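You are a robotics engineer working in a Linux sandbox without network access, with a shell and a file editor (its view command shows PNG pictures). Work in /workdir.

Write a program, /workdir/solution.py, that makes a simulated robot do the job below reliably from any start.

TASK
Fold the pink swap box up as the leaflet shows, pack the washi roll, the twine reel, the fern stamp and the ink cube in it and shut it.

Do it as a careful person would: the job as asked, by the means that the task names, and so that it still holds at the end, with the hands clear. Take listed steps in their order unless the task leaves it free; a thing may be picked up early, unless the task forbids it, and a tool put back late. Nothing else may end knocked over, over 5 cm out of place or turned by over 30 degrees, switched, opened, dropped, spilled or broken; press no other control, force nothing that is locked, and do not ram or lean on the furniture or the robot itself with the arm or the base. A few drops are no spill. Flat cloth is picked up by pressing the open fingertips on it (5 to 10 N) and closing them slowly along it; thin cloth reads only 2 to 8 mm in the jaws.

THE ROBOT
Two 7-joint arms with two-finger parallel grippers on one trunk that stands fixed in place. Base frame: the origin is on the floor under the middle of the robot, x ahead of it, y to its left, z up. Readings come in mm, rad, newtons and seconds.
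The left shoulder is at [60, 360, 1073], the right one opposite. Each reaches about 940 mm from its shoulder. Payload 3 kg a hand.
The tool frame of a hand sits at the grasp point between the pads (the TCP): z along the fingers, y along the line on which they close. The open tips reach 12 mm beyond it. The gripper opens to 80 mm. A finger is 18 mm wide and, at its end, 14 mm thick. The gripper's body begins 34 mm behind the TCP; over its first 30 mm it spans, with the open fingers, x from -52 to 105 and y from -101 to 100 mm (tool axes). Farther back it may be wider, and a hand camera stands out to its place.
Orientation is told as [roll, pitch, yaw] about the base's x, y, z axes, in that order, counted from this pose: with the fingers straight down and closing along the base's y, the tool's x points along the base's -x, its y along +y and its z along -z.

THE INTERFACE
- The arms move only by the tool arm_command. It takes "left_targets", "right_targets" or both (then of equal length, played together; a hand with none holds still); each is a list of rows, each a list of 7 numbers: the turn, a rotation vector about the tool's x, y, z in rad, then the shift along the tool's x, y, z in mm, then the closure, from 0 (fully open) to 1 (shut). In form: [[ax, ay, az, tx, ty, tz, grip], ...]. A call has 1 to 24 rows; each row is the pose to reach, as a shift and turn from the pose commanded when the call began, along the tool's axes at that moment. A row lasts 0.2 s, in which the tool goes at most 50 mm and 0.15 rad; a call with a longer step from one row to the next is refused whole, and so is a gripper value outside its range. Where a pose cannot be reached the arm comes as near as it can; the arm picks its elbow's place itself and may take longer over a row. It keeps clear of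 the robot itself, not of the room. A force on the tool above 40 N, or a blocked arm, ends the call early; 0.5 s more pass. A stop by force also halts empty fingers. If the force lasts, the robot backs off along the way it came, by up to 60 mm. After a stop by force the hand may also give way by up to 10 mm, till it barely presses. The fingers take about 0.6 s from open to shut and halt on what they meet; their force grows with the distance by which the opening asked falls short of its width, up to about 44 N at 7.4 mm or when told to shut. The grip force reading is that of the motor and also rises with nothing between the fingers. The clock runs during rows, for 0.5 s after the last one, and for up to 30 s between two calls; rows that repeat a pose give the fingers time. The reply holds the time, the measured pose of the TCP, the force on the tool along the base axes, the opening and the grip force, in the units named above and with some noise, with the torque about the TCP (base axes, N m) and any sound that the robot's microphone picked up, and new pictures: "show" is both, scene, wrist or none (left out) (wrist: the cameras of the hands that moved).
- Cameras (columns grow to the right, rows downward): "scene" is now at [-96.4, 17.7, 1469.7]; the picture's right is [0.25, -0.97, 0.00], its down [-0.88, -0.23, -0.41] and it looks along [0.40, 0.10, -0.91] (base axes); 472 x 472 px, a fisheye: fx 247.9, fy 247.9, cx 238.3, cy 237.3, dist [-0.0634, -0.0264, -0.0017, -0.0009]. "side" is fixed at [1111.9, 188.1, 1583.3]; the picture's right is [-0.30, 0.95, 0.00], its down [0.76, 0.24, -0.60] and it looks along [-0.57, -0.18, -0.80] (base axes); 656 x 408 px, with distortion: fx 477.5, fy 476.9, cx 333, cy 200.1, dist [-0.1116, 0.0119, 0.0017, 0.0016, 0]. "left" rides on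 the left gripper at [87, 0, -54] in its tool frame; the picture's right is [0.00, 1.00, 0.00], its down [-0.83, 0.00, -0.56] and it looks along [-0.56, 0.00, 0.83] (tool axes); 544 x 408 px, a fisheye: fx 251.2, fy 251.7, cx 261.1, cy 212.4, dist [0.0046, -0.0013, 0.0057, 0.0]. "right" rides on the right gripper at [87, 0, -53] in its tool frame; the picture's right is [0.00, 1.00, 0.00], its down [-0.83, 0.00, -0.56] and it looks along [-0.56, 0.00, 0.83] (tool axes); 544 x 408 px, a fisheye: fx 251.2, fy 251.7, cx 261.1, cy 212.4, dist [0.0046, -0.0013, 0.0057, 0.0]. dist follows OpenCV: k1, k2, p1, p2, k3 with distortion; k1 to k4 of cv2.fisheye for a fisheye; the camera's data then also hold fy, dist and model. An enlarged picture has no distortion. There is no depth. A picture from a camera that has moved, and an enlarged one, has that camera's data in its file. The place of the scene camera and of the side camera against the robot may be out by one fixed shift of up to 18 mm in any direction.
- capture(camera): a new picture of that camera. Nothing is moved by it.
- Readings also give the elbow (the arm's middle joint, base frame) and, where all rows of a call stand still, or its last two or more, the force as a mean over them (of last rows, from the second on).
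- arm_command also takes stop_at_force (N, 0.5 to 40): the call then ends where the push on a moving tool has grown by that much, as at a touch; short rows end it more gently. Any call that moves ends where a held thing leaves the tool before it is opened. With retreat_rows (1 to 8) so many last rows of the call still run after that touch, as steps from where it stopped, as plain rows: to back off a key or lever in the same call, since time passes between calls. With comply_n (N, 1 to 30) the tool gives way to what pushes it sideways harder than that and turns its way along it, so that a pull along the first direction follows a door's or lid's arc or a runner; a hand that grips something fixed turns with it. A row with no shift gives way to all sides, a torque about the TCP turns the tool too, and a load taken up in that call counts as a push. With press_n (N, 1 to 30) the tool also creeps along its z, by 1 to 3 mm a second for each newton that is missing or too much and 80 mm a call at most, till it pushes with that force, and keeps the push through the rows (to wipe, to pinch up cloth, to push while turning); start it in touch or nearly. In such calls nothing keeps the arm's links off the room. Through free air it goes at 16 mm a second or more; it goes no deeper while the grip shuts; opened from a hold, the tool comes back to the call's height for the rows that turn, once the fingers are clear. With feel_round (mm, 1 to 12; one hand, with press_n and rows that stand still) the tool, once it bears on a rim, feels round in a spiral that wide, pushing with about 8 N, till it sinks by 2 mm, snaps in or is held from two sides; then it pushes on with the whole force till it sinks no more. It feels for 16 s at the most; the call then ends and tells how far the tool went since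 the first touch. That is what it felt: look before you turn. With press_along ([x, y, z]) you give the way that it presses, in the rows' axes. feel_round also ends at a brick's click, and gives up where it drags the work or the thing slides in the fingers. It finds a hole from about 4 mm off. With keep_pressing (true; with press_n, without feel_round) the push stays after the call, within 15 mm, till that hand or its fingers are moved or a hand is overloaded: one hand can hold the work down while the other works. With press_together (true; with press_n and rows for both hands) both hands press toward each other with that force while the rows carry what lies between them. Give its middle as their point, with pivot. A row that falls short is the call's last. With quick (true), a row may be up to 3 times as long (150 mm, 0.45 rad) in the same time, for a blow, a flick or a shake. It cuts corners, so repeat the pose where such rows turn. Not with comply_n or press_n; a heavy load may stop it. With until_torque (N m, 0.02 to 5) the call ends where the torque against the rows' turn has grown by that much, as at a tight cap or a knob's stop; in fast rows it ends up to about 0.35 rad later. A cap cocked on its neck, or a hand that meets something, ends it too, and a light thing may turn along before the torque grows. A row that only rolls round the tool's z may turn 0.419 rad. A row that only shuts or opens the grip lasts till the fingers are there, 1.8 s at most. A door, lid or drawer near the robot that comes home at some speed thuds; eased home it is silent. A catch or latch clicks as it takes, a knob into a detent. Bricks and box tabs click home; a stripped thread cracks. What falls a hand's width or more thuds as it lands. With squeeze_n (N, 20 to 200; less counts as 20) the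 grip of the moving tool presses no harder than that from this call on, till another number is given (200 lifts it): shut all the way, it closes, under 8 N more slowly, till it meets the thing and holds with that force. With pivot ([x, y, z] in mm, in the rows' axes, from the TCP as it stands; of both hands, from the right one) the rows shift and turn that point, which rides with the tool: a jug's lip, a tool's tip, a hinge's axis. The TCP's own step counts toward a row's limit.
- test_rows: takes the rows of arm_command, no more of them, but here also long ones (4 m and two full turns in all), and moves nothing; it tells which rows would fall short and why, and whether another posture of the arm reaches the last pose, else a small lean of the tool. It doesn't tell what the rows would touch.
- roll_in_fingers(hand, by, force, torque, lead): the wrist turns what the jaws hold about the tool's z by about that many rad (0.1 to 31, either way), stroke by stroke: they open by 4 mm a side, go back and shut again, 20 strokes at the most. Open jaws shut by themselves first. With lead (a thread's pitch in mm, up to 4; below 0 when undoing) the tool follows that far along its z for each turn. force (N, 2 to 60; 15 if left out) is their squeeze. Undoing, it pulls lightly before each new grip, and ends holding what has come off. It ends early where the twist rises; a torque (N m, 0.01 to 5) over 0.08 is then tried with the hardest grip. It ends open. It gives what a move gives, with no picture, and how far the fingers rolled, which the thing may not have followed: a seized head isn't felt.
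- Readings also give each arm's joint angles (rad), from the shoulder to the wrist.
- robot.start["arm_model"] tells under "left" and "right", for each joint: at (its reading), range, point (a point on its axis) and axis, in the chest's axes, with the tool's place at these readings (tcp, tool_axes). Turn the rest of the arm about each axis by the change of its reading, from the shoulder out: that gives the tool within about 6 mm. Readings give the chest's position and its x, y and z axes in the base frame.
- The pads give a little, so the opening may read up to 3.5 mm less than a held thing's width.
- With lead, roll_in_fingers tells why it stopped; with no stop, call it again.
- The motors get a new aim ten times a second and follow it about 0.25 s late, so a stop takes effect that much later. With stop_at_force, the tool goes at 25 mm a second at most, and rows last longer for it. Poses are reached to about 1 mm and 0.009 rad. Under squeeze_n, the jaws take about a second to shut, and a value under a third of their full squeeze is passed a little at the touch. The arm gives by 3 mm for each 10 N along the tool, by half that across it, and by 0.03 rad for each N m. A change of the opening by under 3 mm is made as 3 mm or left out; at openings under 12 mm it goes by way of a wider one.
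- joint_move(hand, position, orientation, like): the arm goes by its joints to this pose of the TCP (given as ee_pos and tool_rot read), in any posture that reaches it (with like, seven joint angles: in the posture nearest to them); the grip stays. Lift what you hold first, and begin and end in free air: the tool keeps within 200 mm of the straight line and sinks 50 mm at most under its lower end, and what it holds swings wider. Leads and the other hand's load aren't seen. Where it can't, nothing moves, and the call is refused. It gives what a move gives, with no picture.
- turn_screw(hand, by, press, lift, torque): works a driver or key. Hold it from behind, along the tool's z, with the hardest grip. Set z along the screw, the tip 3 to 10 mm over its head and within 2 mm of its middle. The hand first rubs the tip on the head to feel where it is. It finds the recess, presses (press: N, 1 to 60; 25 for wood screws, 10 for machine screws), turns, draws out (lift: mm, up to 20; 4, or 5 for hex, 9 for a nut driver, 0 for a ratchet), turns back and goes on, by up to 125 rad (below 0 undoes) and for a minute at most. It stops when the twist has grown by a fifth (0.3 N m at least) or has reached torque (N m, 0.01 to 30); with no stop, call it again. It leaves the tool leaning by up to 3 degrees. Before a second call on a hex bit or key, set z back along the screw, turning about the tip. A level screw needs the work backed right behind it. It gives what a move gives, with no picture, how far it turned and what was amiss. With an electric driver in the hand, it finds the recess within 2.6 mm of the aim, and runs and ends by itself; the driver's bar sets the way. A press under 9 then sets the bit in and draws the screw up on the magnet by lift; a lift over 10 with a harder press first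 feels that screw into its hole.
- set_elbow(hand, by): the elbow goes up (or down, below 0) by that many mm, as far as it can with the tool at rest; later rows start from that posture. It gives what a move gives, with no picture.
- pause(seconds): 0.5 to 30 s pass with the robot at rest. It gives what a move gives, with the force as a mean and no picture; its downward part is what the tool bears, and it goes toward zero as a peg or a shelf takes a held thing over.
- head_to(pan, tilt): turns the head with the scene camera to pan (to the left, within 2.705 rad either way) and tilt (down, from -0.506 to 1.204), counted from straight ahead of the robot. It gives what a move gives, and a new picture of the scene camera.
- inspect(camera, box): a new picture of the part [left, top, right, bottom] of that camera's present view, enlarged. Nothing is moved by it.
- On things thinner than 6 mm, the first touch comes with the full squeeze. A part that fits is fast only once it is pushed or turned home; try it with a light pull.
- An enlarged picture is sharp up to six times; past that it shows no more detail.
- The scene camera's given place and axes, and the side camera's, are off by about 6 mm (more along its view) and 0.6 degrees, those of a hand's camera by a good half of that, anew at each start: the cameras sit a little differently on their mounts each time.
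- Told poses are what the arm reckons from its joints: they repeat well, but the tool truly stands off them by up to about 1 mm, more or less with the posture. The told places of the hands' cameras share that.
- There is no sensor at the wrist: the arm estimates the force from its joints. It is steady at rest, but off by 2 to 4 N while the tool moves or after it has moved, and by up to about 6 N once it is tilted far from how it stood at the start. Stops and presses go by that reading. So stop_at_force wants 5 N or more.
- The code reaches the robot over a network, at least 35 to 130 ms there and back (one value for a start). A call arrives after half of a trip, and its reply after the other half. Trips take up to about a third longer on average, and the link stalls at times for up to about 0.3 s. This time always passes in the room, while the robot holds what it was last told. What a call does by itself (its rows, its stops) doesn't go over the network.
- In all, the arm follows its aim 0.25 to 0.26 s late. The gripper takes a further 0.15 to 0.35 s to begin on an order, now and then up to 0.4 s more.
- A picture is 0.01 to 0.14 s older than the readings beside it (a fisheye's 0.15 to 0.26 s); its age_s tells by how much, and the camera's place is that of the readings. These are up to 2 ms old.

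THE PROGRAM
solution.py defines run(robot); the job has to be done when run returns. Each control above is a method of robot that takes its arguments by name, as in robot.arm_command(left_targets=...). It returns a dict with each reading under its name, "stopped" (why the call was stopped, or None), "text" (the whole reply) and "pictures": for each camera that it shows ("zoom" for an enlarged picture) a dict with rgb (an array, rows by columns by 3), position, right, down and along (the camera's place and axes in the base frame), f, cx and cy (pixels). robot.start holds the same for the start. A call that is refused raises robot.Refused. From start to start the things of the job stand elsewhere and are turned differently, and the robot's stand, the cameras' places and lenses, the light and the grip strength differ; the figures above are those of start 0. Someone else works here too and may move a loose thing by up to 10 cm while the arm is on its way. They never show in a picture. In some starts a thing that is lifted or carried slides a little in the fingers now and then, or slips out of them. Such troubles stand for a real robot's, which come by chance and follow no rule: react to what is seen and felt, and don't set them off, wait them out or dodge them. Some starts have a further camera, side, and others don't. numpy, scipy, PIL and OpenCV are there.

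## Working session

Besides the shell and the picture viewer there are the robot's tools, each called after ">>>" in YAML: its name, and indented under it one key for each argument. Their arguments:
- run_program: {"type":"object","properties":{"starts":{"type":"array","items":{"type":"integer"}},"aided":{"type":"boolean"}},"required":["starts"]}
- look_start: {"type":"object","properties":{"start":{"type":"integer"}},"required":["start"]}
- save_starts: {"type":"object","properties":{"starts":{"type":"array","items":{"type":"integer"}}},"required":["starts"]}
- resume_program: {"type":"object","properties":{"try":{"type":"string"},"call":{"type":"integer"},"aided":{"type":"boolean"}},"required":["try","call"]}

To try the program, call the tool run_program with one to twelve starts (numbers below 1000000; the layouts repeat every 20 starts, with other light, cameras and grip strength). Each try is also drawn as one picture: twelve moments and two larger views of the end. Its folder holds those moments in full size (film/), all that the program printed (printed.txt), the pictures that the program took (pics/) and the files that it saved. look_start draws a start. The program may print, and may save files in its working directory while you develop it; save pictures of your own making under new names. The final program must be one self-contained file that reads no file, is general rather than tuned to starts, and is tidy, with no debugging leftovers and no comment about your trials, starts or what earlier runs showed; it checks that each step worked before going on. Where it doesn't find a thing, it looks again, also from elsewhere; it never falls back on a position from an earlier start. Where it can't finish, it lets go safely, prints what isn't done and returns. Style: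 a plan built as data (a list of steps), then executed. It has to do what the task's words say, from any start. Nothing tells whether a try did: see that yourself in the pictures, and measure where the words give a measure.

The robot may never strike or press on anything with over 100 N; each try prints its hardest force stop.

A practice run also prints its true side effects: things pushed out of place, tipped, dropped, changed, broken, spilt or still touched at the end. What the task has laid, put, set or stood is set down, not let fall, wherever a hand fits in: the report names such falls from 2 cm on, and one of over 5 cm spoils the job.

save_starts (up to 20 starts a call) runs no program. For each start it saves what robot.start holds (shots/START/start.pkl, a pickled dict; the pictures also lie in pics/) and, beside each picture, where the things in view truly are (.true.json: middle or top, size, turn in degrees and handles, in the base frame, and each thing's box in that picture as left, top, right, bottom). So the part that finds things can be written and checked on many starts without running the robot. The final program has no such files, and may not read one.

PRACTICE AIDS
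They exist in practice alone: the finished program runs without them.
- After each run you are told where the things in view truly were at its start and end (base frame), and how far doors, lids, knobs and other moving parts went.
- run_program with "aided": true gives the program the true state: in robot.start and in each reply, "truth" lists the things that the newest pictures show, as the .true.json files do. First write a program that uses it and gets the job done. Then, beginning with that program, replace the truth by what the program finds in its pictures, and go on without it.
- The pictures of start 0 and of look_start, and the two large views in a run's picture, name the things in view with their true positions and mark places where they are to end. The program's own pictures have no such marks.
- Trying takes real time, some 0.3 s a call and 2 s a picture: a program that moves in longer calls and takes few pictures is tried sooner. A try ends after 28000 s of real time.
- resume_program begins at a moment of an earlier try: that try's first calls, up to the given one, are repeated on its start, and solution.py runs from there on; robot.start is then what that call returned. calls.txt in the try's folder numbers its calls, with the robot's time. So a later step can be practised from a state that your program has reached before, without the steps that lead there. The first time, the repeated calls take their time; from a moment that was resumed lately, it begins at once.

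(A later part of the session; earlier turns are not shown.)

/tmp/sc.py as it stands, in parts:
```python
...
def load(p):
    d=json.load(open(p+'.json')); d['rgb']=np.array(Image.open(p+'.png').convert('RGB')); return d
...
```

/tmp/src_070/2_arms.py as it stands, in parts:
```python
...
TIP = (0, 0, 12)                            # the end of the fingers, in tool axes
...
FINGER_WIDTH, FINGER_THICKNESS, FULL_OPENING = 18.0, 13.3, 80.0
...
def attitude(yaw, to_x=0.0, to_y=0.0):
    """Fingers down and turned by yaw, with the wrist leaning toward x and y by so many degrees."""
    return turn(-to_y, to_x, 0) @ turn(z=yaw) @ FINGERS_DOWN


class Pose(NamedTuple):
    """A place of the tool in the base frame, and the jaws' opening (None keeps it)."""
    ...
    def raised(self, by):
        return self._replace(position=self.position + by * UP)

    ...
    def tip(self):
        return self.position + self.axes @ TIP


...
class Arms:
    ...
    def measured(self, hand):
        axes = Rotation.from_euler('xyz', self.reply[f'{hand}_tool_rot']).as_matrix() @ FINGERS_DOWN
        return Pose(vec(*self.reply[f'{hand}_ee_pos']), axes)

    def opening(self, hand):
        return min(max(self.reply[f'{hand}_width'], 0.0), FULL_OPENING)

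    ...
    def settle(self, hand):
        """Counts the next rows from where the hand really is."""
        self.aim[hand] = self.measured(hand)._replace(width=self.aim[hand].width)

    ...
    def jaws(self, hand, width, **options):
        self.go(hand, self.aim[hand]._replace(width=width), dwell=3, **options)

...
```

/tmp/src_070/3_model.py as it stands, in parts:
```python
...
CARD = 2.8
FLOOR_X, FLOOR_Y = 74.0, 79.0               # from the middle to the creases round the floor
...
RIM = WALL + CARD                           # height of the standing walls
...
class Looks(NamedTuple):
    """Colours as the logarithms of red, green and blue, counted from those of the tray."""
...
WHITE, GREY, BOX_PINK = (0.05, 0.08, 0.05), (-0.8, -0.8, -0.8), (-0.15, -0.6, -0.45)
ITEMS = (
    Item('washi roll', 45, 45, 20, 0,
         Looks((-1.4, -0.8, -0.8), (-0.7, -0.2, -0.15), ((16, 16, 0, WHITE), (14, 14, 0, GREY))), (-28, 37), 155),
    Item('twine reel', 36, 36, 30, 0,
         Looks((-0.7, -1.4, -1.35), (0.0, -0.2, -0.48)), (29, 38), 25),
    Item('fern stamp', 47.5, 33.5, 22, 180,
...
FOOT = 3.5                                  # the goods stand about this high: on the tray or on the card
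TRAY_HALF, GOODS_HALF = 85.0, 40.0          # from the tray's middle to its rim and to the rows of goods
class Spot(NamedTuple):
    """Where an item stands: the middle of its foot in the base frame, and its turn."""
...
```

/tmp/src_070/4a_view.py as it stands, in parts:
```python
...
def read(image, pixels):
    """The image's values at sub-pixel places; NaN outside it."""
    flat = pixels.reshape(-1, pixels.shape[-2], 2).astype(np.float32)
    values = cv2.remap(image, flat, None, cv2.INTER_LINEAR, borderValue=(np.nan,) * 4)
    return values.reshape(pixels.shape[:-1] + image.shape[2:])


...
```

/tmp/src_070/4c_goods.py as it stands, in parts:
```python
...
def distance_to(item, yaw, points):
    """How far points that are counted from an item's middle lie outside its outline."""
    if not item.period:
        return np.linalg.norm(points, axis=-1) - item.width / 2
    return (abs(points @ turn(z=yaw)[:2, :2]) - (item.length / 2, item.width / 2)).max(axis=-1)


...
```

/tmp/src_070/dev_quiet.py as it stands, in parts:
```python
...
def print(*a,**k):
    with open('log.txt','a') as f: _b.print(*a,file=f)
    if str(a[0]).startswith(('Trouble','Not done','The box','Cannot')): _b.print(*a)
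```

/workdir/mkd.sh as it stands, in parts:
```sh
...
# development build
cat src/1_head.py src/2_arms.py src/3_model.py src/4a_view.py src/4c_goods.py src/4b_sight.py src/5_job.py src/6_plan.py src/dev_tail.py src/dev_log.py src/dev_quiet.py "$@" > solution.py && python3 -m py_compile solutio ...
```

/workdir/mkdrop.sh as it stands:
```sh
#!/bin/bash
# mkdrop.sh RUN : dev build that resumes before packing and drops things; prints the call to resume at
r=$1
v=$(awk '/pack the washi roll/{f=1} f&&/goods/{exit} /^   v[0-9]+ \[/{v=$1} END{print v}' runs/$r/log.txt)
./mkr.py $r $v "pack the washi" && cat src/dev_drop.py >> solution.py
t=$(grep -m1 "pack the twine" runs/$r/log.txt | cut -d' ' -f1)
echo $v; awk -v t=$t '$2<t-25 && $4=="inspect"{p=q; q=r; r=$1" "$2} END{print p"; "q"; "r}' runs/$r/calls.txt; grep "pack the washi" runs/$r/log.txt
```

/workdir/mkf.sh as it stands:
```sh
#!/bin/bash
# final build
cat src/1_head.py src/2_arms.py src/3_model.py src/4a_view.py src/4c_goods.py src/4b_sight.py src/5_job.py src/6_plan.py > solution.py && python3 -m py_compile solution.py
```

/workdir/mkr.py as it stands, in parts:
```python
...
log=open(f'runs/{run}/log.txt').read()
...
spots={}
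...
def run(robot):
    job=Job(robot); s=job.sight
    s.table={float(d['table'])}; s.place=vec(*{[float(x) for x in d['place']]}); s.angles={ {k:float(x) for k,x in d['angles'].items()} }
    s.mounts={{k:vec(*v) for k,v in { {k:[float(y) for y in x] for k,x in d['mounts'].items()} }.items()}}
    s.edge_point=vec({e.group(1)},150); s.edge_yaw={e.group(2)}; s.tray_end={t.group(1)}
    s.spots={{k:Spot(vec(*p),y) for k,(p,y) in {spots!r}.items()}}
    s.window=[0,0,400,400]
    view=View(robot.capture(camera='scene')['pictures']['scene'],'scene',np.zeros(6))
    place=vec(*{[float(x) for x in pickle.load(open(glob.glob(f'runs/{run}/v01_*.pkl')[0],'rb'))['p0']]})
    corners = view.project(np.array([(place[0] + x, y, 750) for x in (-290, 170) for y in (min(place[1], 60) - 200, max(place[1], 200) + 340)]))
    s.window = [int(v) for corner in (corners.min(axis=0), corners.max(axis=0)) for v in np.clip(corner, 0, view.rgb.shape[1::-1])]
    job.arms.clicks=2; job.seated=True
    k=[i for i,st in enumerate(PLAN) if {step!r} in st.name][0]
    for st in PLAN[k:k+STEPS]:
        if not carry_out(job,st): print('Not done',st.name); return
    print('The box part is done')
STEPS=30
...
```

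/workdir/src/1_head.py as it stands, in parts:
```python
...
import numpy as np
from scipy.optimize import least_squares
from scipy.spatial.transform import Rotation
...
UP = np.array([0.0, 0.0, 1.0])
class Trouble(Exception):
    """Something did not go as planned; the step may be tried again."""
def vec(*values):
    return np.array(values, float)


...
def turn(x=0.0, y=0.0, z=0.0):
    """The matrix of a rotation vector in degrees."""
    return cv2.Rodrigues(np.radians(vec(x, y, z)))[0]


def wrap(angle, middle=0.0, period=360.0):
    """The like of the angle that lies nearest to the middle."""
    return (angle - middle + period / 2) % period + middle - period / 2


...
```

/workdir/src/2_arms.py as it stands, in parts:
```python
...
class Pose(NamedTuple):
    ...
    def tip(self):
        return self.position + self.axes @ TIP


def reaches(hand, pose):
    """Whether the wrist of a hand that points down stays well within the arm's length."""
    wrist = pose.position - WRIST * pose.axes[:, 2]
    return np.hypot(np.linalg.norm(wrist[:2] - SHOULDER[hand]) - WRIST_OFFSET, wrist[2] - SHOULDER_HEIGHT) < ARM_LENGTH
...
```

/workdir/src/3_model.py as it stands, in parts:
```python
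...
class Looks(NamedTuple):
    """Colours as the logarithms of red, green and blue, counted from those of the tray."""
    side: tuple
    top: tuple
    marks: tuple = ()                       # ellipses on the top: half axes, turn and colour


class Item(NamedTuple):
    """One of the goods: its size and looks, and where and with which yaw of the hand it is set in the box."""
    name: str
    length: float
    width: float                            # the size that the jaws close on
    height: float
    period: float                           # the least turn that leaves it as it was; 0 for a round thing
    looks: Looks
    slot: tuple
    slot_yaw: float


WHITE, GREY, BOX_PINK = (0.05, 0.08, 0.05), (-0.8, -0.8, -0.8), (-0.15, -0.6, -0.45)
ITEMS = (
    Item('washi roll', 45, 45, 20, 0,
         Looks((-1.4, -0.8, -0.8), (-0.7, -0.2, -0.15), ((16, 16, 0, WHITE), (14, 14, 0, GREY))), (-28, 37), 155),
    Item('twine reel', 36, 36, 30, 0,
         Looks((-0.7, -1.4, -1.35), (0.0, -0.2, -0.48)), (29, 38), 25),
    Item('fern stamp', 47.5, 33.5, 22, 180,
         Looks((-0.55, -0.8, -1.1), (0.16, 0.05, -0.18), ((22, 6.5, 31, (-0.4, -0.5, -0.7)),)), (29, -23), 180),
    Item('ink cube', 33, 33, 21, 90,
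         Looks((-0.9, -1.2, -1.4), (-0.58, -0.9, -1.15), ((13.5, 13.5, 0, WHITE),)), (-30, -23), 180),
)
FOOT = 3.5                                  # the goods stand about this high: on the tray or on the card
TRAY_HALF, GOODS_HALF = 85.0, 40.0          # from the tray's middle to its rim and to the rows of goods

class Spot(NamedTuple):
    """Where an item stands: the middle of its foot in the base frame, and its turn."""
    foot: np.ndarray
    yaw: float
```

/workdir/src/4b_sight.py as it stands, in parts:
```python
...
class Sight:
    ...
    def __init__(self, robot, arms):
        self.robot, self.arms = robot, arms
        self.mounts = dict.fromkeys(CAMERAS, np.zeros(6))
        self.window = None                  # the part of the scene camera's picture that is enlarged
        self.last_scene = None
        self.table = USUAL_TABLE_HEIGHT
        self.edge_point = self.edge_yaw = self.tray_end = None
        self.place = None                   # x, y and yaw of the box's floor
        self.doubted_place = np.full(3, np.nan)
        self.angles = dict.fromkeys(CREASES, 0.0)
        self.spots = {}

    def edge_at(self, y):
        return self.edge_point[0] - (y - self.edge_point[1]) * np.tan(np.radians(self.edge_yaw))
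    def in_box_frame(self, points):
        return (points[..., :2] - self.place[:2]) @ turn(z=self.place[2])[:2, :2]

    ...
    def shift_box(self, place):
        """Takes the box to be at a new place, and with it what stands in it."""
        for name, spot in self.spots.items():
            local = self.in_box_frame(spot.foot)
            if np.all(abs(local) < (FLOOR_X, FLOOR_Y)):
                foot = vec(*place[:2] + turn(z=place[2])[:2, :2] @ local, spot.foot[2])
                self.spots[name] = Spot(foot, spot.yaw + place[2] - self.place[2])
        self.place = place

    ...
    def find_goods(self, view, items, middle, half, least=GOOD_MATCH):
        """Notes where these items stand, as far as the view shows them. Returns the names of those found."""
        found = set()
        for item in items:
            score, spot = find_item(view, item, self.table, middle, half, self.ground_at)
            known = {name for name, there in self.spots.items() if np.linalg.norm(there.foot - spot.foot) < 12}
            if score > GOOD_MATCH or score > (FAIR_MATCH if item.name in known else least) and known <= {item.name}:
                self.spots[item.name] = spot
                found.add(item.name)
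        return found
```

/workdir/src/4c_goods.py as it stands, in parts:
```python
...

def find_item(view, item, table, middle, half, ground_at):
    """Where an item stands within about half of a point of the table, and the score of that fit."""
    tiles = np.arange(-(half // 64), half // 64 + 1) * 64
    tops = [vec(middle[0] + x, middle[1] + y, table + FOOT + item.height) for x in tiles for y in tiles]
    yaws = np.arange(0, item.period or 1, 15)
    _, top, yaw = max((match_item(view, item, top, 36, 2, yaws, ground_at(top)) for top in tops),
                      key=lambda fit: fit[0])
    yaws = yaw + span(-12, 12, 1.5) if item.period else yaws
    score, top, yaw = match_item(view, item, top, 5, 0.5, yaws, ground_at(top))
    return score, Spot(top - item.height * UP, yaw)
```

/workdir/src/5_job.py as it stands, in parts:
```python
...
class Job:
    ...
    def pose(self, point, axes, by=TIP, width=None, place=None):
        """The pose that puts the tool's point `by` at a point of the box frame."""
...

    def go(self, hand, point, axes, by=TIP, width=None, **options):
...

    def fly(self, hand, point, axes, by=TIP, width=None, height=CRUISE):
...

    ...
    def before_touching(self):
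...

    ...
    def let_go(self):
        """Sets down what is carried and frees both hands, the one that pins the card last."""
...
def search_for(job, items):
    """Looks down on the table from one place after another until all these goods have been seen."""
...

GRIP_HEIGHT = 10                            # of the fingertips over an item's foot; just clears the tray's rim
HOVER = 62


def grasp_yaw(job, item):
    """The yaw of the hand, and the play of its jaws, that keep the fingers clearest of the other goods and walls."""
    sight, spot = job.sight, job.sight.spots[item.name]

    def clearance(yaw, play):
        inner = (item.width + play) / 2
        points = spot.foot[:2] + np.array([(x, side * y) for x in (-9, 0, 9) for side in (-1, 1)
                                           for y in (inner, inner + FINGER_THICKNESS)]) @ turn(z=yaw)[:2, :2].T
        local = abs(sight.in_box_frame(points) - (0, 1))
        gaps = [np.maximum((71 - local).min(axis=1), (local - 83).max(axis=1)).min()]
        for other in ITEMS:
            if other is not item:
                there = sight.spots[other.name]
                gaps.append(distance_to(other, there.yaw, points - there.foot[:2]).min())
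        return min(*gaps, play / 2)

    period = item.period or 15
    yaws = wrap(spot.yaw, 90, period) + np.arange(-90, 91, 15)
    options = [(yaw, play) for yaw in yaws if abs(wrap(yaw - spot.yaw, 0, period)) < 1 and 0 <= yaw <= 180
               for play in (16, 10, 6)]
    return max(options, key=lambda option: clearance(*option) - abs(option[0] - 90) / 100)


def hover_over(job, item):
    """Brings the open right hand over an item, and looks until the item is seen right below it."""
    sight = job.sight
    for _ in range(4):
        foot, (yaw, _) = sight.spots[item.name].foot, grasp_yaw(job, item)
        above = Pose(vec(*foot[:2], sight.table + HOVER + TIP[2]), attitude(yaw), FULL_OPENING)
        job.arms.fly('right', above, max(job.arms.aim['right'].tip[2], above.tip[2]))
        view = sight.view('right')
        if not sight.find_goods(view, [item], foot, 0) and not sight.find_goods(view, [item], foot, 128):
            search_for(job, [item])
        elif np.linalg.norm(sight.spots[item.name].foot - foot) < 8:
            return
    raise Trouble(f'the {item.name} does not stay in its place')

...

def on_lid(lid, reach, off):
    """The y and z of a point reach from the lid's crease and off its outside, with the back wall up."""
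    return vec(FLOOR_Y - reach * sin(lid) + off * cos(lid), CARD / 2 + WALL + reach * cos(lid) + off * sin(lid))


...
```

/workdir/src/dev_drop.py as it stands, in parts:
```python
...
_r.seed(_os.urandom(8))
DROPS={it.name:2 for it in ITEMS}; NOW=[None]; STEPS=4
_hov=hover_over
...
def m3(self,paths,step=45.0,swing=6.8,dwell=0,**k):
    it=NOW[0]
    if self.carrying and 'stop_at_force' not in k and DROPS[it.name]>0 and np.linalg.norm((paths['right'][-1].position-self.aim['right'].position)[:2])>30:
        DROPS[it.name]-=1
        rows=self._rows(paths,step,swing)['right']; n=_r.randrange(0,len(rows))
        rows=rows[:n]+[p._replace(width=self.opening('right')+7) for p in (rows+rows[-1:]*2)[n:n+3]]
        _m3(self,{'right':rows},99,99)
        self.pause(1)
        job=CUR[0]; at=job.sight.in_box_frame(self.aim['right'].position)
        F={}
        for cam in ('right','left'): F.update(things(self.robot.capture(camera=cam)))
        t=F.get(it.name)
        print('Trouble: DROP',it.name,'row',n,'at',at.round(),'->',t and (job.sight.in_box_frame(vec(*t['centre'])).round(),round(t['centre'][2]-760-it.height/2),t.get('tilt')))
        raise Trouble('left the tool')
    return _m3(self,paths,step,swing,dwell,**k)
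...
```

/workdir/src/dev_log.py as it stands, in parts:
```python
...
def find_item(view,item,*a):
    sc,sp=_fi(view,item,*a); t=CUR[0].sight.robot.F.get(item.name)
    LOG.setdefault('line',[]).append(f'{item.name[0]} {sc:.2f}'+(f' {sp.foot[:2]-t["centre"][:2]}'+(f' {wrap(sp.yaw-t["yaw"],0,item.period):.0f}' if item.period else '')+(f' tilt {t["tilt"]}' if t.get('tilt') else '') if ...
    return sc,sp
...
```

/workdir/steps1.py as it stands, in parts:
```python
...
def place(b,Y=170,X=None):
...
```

View /workdir/my/odd.png

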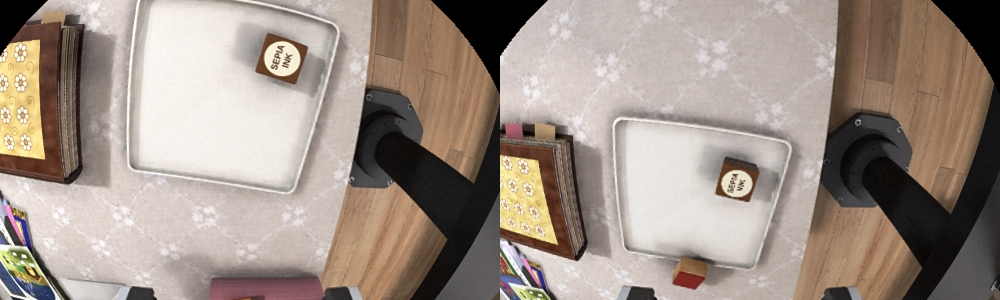

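```bash
cd /workdir; python3 - <<'E'
import numpy as np,glob
from PIL import Image
a=np.log(np.array(Image.open('my/odd.png')).astype(float)+20)
print('red',(a[275:284,679:692].mean((0,1))-a[170:220,640:690].mean((0,1))).round(2))

def sub(p,*pairs):
    s=open(p).read()
    for o,n in pairs:
        assert s.count(o)==1,(p,o,s.count(o))
        s=s.replace(o,n)
    open(p,'w').write(s)

sub('src/1_head.py',("from scipy.optimize","from scipy.ndimage import maximum_filter1d\nfrom scipy.optimize"))
sub('src/2_arms.py',('''        return self.position + self.axes @ TIP
''','''        return self.position + self.axes @ TIP

    @property
    def yaw(self):
        return wrap(np.degrees(np.arctan2(-self.axes[1, 0], -self.axes[0, 0])), 90)
'''))
sub('src/3_model.py',
('''    marks: tuple = ()                       # ellipses on the top: half axes, turn and colour
''','''    marks: tuple = ()                       # ellipses on the top: half axes, turn and colour
    underside: Optional[tuple] = None       # where it is unlike the top
'''),
('''    slot_yaw: float

''','''    slot_yaw: float

    def ways_to_lie(self):
        """The item as it may lie after a fall, each with the height of its foot: upright, perched or tipped over."""
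        side, underside = self.looks.side, self.looks.underside
        ways = [(self, FOOT), (self, RIM / 2), (self, RIM)]
        ways.append((self._replace(width=self.height, height=self.width, period=180, looks=Looks(side, side)), FOOT))
        if underside:
            ways.append((self._replace(looks=Looks(side, underside)), FOOT))
        return ways

'''),
('''((22, 6.5, 31, (-0.4, -0.5, -0.7)),)), (29, -23), 180),''','''((22, 6.5, 31, (-0.4, -0.5, -0.7)),), RUBBER_RED),
         (29, -23), 180),'''),
('''((13.5, 13.5, 0, WHITE),)), (-30, -23), 180),''','''((13.5, 13.5, 0, WHITE),), (-0.9, -1.2, -1.4)),
         (-30, -23), 180),'''),
('''WHITE, GREY, BOX_PINK = (0.05, 0.08, 0.05), (-0.8, -0.8, -0.8), (-0.15, -0.6, -0.45)
''','''WHITE, GREY = (0.05, 0.08, 0.05), (-0.8, -0.8, -0.8)
BOX_PINK, RUBBER_RED = (-0.15, -0.6, -0.45), (-0.4, -1.35, -1.35)
'''),
('''TRAY_HALF, GOODS_HALF''','''TRAY_RIM = 12.0
TRAY_HALF, GOODS_HALF'''),
('''    """Where an item stands: the middle of its foot in the base frame, and its turn."""
    foot: np.ndarray
    yaw: float
''','''    """Where and how an item stands: the middle of its foot in the base frame, its turn, and its shape as it lies."""
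    foot: np.ndarray
    yaw: float
    shape: Item
'''))
sub('src/4c_goods.py',
('''def find_item(view, item, table, middle, half, ground_at):
    """Where an item stands within about half of a point of the table, and the score of that fit."""''',
'''def find_item(view, item, level, middle, half, ground_at):
    """Where an item stands on a level, within about half of a point, and the score of that fit."""'''),
("table + FOOT + item.height)","level + item.height)"),
("Spot(top - item.height * UP, yaw)","Spot(top - item.height * UP, yaw, item)"))
sub('src/4b_sight.py',
("        self.spots = {}\n","        self.spots = {}\n        self.fallen = set()                 # the goods that may no longer stand upright\n"),
("Spot(foot, spot.yaw + place[2] - self.place[2])","Spot(foot, spot.yaw + place[2] - self.place[2], spot.shape)"),
('''            score, spot = find_item(view, item, self.table, middle, half, self.ground_at)
''','''            ways = item.ways_to_lie() if item.name in self.fallen else [(item, FOOT)]
            score, spot = max((find_item(view, shape, self.table + foot, middle, half, self.ground_at)
                               for shape, foot in ways), key=lambda fit: fit[0])
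'''))
s=open('src/5_job.py').read()
a=s.index("GRIP_HEIGHT = 10"); b=s.index("def on_lid(")
s=s[:a]+'''GRIP_HEIGHT = 10                            # of the fingertips over an item's foot; just clears the tray's rim
HOVER = 58                                  # likewise, while the hand looks at the item
SWEEP = 40                                  # round the middle of a held item, with the fingers
CLEARANCE = 11                              # under a held item, which may slide down a little


def grasp_yaw(job, item):
    """The yaw of the hand, and the play of its jaws, that keep the fingers clearest of the other goods and walls."""
    sight, spot = job.sight, job.sight.spots[item.name]

    def clearance(yaw, play):
        inner = (spot.shape.width + play) / 2
        points = spot.foot[:2] + np.array([(x, side * y) for x in (-9, 0, 9) for side in (-1, 1)
                                           for y in (inner, inner + FINGER_THICKNESS)]) @ turn(z=yaw)[:2, :2].T
        local = abs(sight.in_box_frame(points) - (0, 1))
        gaps = [np.maximum((71 - local).min(axis=1), (local - 83).max(axis=1)).min()]
        gaps += [distance_to(other.shape, other.yaw, points - other.foot[:2]).min()
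                 for other in sight.spots.values() if other is not spot]
        return min(*gaps, play / 2) if spot.foot[2] < sight.table + RIM - GRIP_HEIGHT else play / 2

    period = spot.shape.period or 15
    yaws = wrap(spot.yaw, 90, period) + np.arange(-90, 91, 15)
    options = [(yaw, play) for yaw in yaws if abs(wrap(yaw - spot.yaw, 0, period)) < 1 and 0 <= yaw <= 180
               for play in (16, 10, 6)]
    return max(options, key=lambda option: clearance(*option) - abs(option[0] - 90) / 100)


def hover_over(job, item):
    """Brings the open right hand over an item, and looks until the item is seen right below it."""
    sight = job.sight
    for _ in range(4):
        foot, (yaw, _) = sight.spots[item.name].foot, grasp_yaw(job, item)
        above = Pose(foot + (HOVER + TIP[2]) * UP, attitude(yaw), FULL_OPENING)
        job.arms.fly('right', above, max(job.arms.aim['right'].tip[2], above.tip[2]))
        view = sight.view('right')
        if not sight.find_goods(view, [item], foot, 0) and not sight.find_goods(view, [item], foot, 128):
            search_for(job, [item])
        elif np.linalg.norm((sight.spots[item.name].foot - foot)[:2]) < 8:
            return
    raise Trouble(f'the {item.name} does not stay in its place')


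def carry(job, item, goal):
    """Takes the held item over a pose, no higher than what lies below asks for, so that a slip does little harm."""
    sight = job.sight
    first, last = (vec(*pose.position[:2], pose.yaw) for pose in (job.arms.aim['right'], goal))
    stops = np.linspace(first, last, int(np.linalg.norm((last - first)[:2]) / 20) + 2)
    to_wall = abs((abs(sight.in_box_frame(stops)) - (FLOOR_X, FLOOR_Y)).max(axis=1))
    below = sight.table + np.where(to_wall < SWEEP, RIM, TRAY_RIM)
    for name, other in sight.spots.items():
        if name != item.name:
            near = distance_to(other.shape, other.yaw, stops[:, :2] - other.foot[:2]) < SWEEP
            below[near] = np.maximum(below[near], other.foot[2] + other.shape.height)
    heights = maximum_filter1d(below, 3) + CLEARANCE + GRIP_HEIGHT + TIP[2]
    job.arms.go('right', *(Pose(vec(x, y, z), attitude(yaw)) for (x, y, yaw), z in zip(stops, heights)),
                step=25, dwell=1)
    job.arms.settle('right')


def set_down(job, item, pose):
    """Carries the held item to a pose, lowers it until it stands and lets go of it there."""
    arms = job.arms
    carry(job, item, pose)
    job.before_touching()
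    arms.go('right', pose.raised(-6), stop_at_force=6)
    if arms.measured('right').position[2] > pose.position[2] + 14:
        raise Trouble(f'the {item.name} met something on its way down')
    arms.carrying = False
    arms.jaws('right', arms.opening('right') + 7)
    arms.go('right', pose.raised(HOVER - GRIP_HEIGHT), step=15, squeeze_n=200)


def pick_up(job, item):
    """Closes the jaws on an item that lies below the hand. Returns the hand's pose."""
    arms, spot, (yaw, play) = job.arms, job.sight.spots[item.name], grasp_yaw(job, item)
    hold = Pose(spot.foot + (GRIP_HEIGHT + TIP[2]) * UP, attitude(yaw))
    arms.go('right', hold.raised(HOVER - GRIP_HEIGHT)._replace(width=spot.shape.width + play), dwell=3)
    if not arms.go('right', hold, stop_at_force=8):
        raise Trouble(f'the fingers met something beside the {item.name}')
    arms.jaws('right', 0, squeeze_n=20)
    if not -5 < arms.opening('right') - spot.shape.width < 8:
        raise Trouble(f'the {item.name} is not in the jaws')
    arms.carrying = True
    job.placed.discard(item.name)
    return hold


def pack(job, item):
    """Takes an item from where it stands and sets it down in its corner of the box."""
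    arms, sight = job.arms, job.sight
    if job.attempt:
        sight.fallen.add(item.name)
    hover_over(job, item)
    hold, spot = pick_up(job, item), sight.spots[item.name]
    slot_yaw = wrap(item.slot_yaw, hold.yaw if item.period else 100, 180)
    try:
        set_down(job, item, job.pose((*item.slot, CARD + GRIP_HEIGHT), attitude(slot_yaw)))
    except Trouble as trouble:
        job.untouched = False
        if 'left the tool' in str(trouble):
            sight.spots[item.name] = spot._replace(foot=vec(*arms.measured('right').position[:2], spot.foot[2]))
            sight.fallen.add(item.name)
            arms.carrying = False
            job.let_go()
            search_for(job, [item])
        else:
            set_down(job, item, hold)
        raise
    foot = vec(*arms.measured('right').position[:2], sight.table + FOOT)
    sight.spots[item.name] = spot._replace(foot=foot)
    job.placed.add(item.name)
    arms.jaws('right', FULL_OPENING)
    if not sight.find_goods(sight.view('right'), [item], foot, 0):
        search_for(job, [item])


'''+s[b:]
open('src/5_job.py','w').write(s)
sub('mkr.py',("Spot(vec(*p),y) for k,(p,y) in","Spot(vec(*p),y,[i for i in ITEMS if i.name==k][0]) for k,(p,y) in"))
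sub('src/dev_log.py',("f'{item.name[0]} {sc:.2f}'","f'{item.name[0]}{item.width:.0f}/{sp.foot[2]-760:.0f}{\"u\"*(not item.looks.marks)} {sc:.2f}'"))
sub('src/dev_drop.py',("n=_r.randrange(0,len(rows))","job=CUR[0]; Y=[abs(job.sight.in_box_frame(p.position)[1]+76) for p in rows]; W=[i for i,y in enumerate(Y) if y<28]\n        n=_r.choice(W) if W and _r.random()<WALLP else _r.randrange(0,len(rows))"),
 ("NOW=[None]; STEPS=4","NOW=[None]; STEPS=4; WALLP=0.5"))
open('src/dev_drop.py','a').write('''
_co=carry_out
def carry_out(job,step):
    try: ok=_co(job,step)
    except Trouble as t: print('Cannot',t); job.let_go(); ok=False
    if not ok and step.name.startswith('pack'): print('Not done',step.name); return True
    return ok
''')
E
./mkdrop.sh 068_start140; grep -n "tray" runs/068_start140/pics/*.true.json 2>/dev/null | head -2; python3 - <<'E'
import json,glob
for f in glob.glob('/workdir/shots/0/**/*scene.true.json',recursive=True)[:1]:
    d=json.load(open(f)); d=d['things'] if isinstance(d,dict) else d
    print([ (t['name'],t.get('centre'),t.get('size')) for t in d if 'tray' in t['name']])
E
```

```text
red [-0.57 -1.42 -1.48]
v20
446 769.0; 449 777.0; 460 791.8
769 pack the washi roll
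[]
```

>>> resume_program:
  try: "runs/068_start140"
  call: 460
  aided: true

```text
start 140: the program ran to its end; ended at 1176 s after 243 calls; force stops 0; side effects: washi roll was let fall 3 cm into its place; twine reel was let fall 4 cm into its place; picture: runs/077_start140/film.png
truly, at the start (base frame, mm): pink swap box middle [646.0, 144.0, 761.0], turned -1.0 degrees; washi roll middle [679.0, -223.0, 774.0], turned -100.0 degrees; pink swap box inside top [646.0, 146.0, 763.0], turned -1.0 degrees; twine reel middle [665.0, -301.0, 779.0], turned -100.0 degrees; fern stamp middle [601.0, -209.0, 775.0], turned -96.0 degrees; ink cube middle [587.0, -287.0, 774.0], turned -105.0 degrees; box leaflet middle [855.0, 217.0, 883.0], turned -89.0 degrees; pink swap box right side middle [742.0, 143.0, 761.0], turned to 0.0 degrees (shut 90.0, open 0.0); pink swap box back wall middle [647.0, 245.0, 761.0], turned to -0.0 degrees (shut 90.0, open 0.0); pink swap box right back ear middle [743.0, 243.0, 761.0], turned to 0.0 degrees (shut 90.0, open 0.0); pink swap box left side middle [551.0, 145.0, 761.0], turned to 0.0 degrees (shut 90.0, open 0.0); pink swap box front wall middle [645.0, 43.0, 761.0], turned to -0.0 degrees (shut 90.0, open 0.0); pink swap box left back ear middle [552.0, 245.0, 761.0], turned to 0.0 degrees (shut 90.0, open 0.0); pink swap box right front ear middle [741.0, 40.0, 761.0], turned to -0.0 degrees (shut 90.0, open 0.0); pink swap box wall top middle [645.0, 19.0, 761.0], turned to 0.0 degrees (shut 90.0, open 0.0); pink swap box left front ear middle [550.0, 42.0, 761.0], turned to -0.0 degrees (shut 90.0, open 0.0)
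truly, at the end (base frame, mm): pink swap box middle [583.0, 8.0, 761.0], turned 0.0 degrees; washi roll middle [572.0, -52.0, 785.0], turned 180.0 degrees; pink swap box inside top [583.0, 9.0, 763.0], turned 0.0 degrees; twine reel middle [628.0, -27.0, 781.0], turned 164.0 degrees; fern stamp middle [601.0, -209.0, 775.0], turned -96.0 degrees; ink cube middle [587.0, -287.0, 774.0], turned -105.0 degrees; pink swap box lid flap middle [581.0, 272.0, 801.0], turned to 93.8 degrees (shut 90.0, open 0.0); pink swap box wall top middle [584.0, -68.0, 805.0], turned to 86.5 degrees (shut 90.0, open 0.0); pink swap box lid middle [582.0, 203.0, 774.0], turned to 7.0 degrees (shut 90.0, open 0.0); pink swap box right lid wing middle [660.0, 204.0, 787.0], turned to 55.4 degrees (shut 90.0, open 0.0); pink swap box left lid wing middle [503.0, 203.0, 788.0], turned to 56.4 degrees (shut 90.0, open 0.0); pink swap box front wall middle [584.0, -72.0, 783.0], turned to 89.3 degrees (shut 90.0, open 0.0); pink swap box inner wall middle [584.0, -65.0, 784.0], turned to 92.5 degrees (shut 90.0, open 0.0); cream goods tray middle [633.0, -255.0, 766.0], turned -100.0 degrees; pink swap box back wall middle [582.0, 108.0, 762.0], turned to 1.6 degrees (shut 90.0, open 0.0); pink swap box right back ear middle [633.0, 87.0, 783.0], turned to 81.7 degrees (shut 90.0, open 0.0)
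truly, parts that move: pink swap box right side turns from 90 (shut) to 0 (open) degrees: 0 at the start, 0 to 89.1 on the way, 89.1 at the end; pink swap box back wall turns from 90 (shut) to 0 (open) degrees: -0 at the start, -8.5 to 8.4 on the way, 1.6 at the end; pink swap box right back ear turns from 90 (shut) to 0 (open) degrees: 0 at the start, 0 to 90.8 on the way, 81.7 at the end; pink swap box left side turns from 90 (shut) to 0 (open) degrees: 0 at the start, 0 to 89.1 on the way, 89.1 at the end; pink swap box front wall turns from 90 (shut) to 0 (open) degrees: -0 at the start, -0 to 89.3 on the way, 89.3 at the end; pink swap box left back ear turns from 90 (shut) to 0 (open) degrees: 0 at the start, 0 to 88.9 on the way, 88.6 at the end; pink swap box right front ear turns from 90 (shut) to 0 (open) degrees: -0 at the start, -0 to 89.5 on the way, 89.5 at the end; pink swap box wall top turns from 90 (shut) to 0 (open) degrees: 0 at the start, 0 to 86.5 on the way, 86.5 at the end
Trouble: DROP washi roll row 8 at [  35. -123.] -> (array([  39., -135.]), 0, 0)
Trouble in "pack the washi roll": left the tool
Trouble: DROP washi roll row 5 at [ -2. -33.] -> (array([ 14., -59.]), 15, 90)
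Trouble in "pack the washi roll": left the tool
Trouble in "pack the washi roll": the fingers met something beside the washi roll
Trouble in "pack the washi roll": the fingers met something beside the washi roll
Trouble in "pack the washi roll": the fingers met something beside the washi roll
Trouble in "pack the washi roll": the fingers met something beside the washi roll
Not done pack the washi roll
Trouble: DROP twine reel row 16 at [ 38. -21.] -> (array([ 51., -41.]), 6, 90)
Trouble in "pack the twine reel": left the tool
Trouble in "pack the twine reel": the twine reel is not in the jaws
Trouble in "slide the box into place": the fingers did not pass the front wall
Trouble in "slide the box into place": the fingers did not pass the front wall
Trouble in "slide the box into place": the fingers did not pass the front wall
Not done pack the twine reel
Trouble in "slide the box into place": the fingers did not pass the front wall
Trouble in "slide the box into place": the fingers did not pass the front wall
Trouble in "slide the box into place": the fingers did not pass the front wall
Not done pack the fern stamp
Trouble in "slide the box into place": the fingers did not pass the front wall
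Trouble in "slide the box into place": the fingers did not pass the front wall
Trouble in "slide the box into place": the fingers did not pass the front wall
Not done pack the ink cube
The box part is done
```

```bash
cd /workdir; sed -i 's/(-0.4, -1.35, -1.35)/(-0.55, -1.4, -1.45)/' src/3_model.py; ./mkf.sh; cut -c1-200 runs/077_start140/log.txt | sed -n 4,36p | sed 's/Trouble in "pack the//; s/fit .*//' | cut -c1-170
```

```text
   v2 goods 128 w45/4 0.91 [-0.5 -0.9] w45/23 0.66 [-1.  -9.9] w45/46 0.36 [ -0.5 -15.9] w20/4u 0.41 [ -1.  -16.9] -82
 washi roll": left the tool
   v3 [582.   59.9  -0.7] [-0.3  0.2 -0.3] 
   v4 goods 0 w45/4 0.87 [-1.  -2.4] w45/23 0.37 [  1.  -13.9] w45/46 0.26 [ -0.5 -23.9] w20/4u 0.43 [ -0.5 -15.9] -76
Trouble: DROP washi roll row 5 at [ -2. -33.] -> (array([ 14., -59.]), 15, 90)
   v5 goods 128 w45/4 0.30 [10.2 27.1] tilt 90 w45/23 0.34 [-0.3 17.1] tilt 90 w45/46 0.38 [-2.3  7.6] tilt 90 w20/4u 0.57 [-2.8  1.6] 8 tilt 90
   v6 goods 128 w45/4 0.24 [ 16.2 -32.5] tilt 90 w45/23 0.24 [-15.8 -54.5] tilt 90 w45/46 0.41 [ 0.2 -5.5] tilt 90 w20/4u 0.39 [-145.3 -207. ] 63 tilt 90
   v7 goods 128 w45/4 0.42 [-5.2 38.5] tilt 90 w45/23 0.46 [-2.2 22.5] tilt 90 w45/46 0.48 [-0.2  4.5] tilt 90 w20/4u 0.42 [-1.2  5. ] -33 tilt 90
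   v8 goods 128 w45/4 0.30 [  63.6 -313.5] tilt 90 w45/23 0.30 [  60.1 -322. ] tilt 90 w45/46 0.27 [  55.6 -331.5] tilt 90 w20/4u 0.39 [-145.9 -301.5] 66 tilt 90
   v9 goods 128 w45/4 0.26 [-1.7 13. ] tilt 90 w45/23 0.26 [-1.2 11.5] tilt 90 w45/46 0.25 [-0.7  9.5] tilt 90 w20/4u 0.75 [-2.2  2. ] -3 tilt 90
 washi roll": left the tool
   v10 [582.1  59.9  -0.6] [-0.3  0.2 -0.3] 
   v11 goods 0 w45/4 0.30 [-14.7   5.5] tilt 90 w45/23 0.29 [-27.2   3. ] tilt 90 w45/46 0.24 [1.8 4.5] tilt 90 w20/4u 0.71 [13.8 -2. ] -2 tilt 90
   v12 goods 0 w45/4 0.31 [-18.7   6. ] tilt 90 w45/23 0.30 [-27.2   3. ] tilt 90 w45/46 0.25 [6.3 4. ] tilt 90 w20/4u 0.69 [16.3 -2. ] -2 tilt 90
 washi roll": the fingers met something beside the washi roll
   v13 [582.5  59.6  -0.5] [-0.5  0.3 -0.5] 
   v14 goods 0 w45/4 0.30 [-20.6   6.3] tilt 90 w45/23 0.27 [4.4 7.3] tilt 90 w45/46 0.26 [5.9 4.8] tilt 90 w20/4u 0.70 [14.9 -1.7] -2 tilt 90
 washi roll": the fingers met something beside the washi roll
   v15 [582.9  55.1  -0.8] [-0.1  0.1 -0.1] 
   v16 goods 0 w45/4 0.31 [-19.6   6.6] tilt 90 w45/23 0.31 [-26.1   3.1] tilt 90 w45/46 0.26 [5.9 4.6] tilt 90 w20/4u 0.69 [11.9 -1.4] -0 tilt 90
 washi roll": the fingers met something beside the washi roll
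   v17 [583.2  55.   -0.9] [-0.8  0.3 -0.2] 
   v18 goods 0 w45/4 0.30 [-18.8   6. ] tilt 90 w45/23 0.31 [-28.8   2.5] tilt 90 w45/46 0.26 [3.7 4.5] tilt 90 w20/4u 0.70 [12.2 -2. ] -0 tilt 90
 washi roll": the fingers met something beside the washi roll
   v19 [583.3  53.7  -1. ] [-0.7  0.7 -0.2] 
Not done pack the washi roll
935 pack the twine reel
   v20 goods 0 t36/4u 0.86 [-1.5 -0.5]
Trouble: DROP twine reel row 16 at [ 38. -21.] -> (array([ 51., -41.]), 6, 90)
   v21 goods 128 t36/4u 0.38 [ 9.8 25.4] tilt 90 t36/23u 0.36 [ 9.8 15.4] tilt 90 t36/46u 0.47 [-117.2  -18.1] tilt 90 t30/4u 0.51 [  7.3 100.4] 26 tilt 90
   v22 goods 128 t36/4u 0.36 [ -34.3 -229.5] tilt 90 t36/23u 0.50 [ 152.7 -317.5] tilt 90 t36/46u 0.52 [ 136.7 -302.5] tilt 90 t30/4u 0.33 [-170.8 -224.5] 49 tilt 90
   v23 goods 128 t36/4u 0.35 [ 8.3 29.5] tilt 90 t36/23u 0.31 [ 8.3 11. ] tilt 90 t36/46u 0.28 [  8.3 -13. ] tilt 90 t30/4u 0.52 [ 9.3 97.5] -74 tilt 90
   v24 goods 128 t36/4u 0.40 [ -48.4 -299.5] tilt 90 t36/23u 0.50 [ 151.1 -331.5] tilt 90 t36/46u 0.50 [ 133.6 -343.5] tilt 90 t30/4u 0.32 [-171.9 -321. ] -71 tilt 90
```

```bash
cd /workdir; ls; ls src; wc -l src/*; ls runs | tail -30
```

```text
__pycache__
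arm.py
fake.py
lay.py
lib0.py
lib1.py
mk.sh
mkd.sh
mkdrop.sh
mkf.sh
mkr.py
my
pics
pp.sh
pr.sh
runs
sheet.py
shots
solution.py
src
srch.py
srch2.py
srch3.py
start0
steps1.py
steps2.py
steps3.py
steps4.py
steps5.py
steps6.py
t1.py
t2.py
viz.py
vl.py
vs.py
1_head.py
2_arms.py
3_model.py
4a_view.py
4b_sight.py
4c_goods.py
5_job.py
6_plan.py
dev_drop.py
dev_log.py
dev_pack.py
dev_quiet.py
dev_sight.py
dev_tail.py
   53 src/1_head.py
  185 src/2_arms.py
  110 src/3_model.py
  264 src/4a_view.py
  204 src/4b_sight.py
   62 src/4c_goods.py
  749 src/5_job.py
  101 src/6_plan.py
   33 src/dev_drop.py
   71 src/dev_log.py
    6 src/dev_pack.py
    4 src/dev_quiet.py
   61 src/dev_sight.py
   24 src/dev_tail.py
 1927 total
069_start1007
069_start1008
069_start1009
070_start1007
070_start1010
070_start1011
070_start1012
070_start1013
070_start1014
070_start1015
070_start1016
070_start1017
070_start1018
070_start1019
071_start1007
072_start1007
073_start108268
073_start20400
073_start219389
073_start31521
073_start42642
073_start53763
073_start64884
073_start75905
073_start86026
073_start97147
074_start140
075_start140
076_start140
077_start140
```

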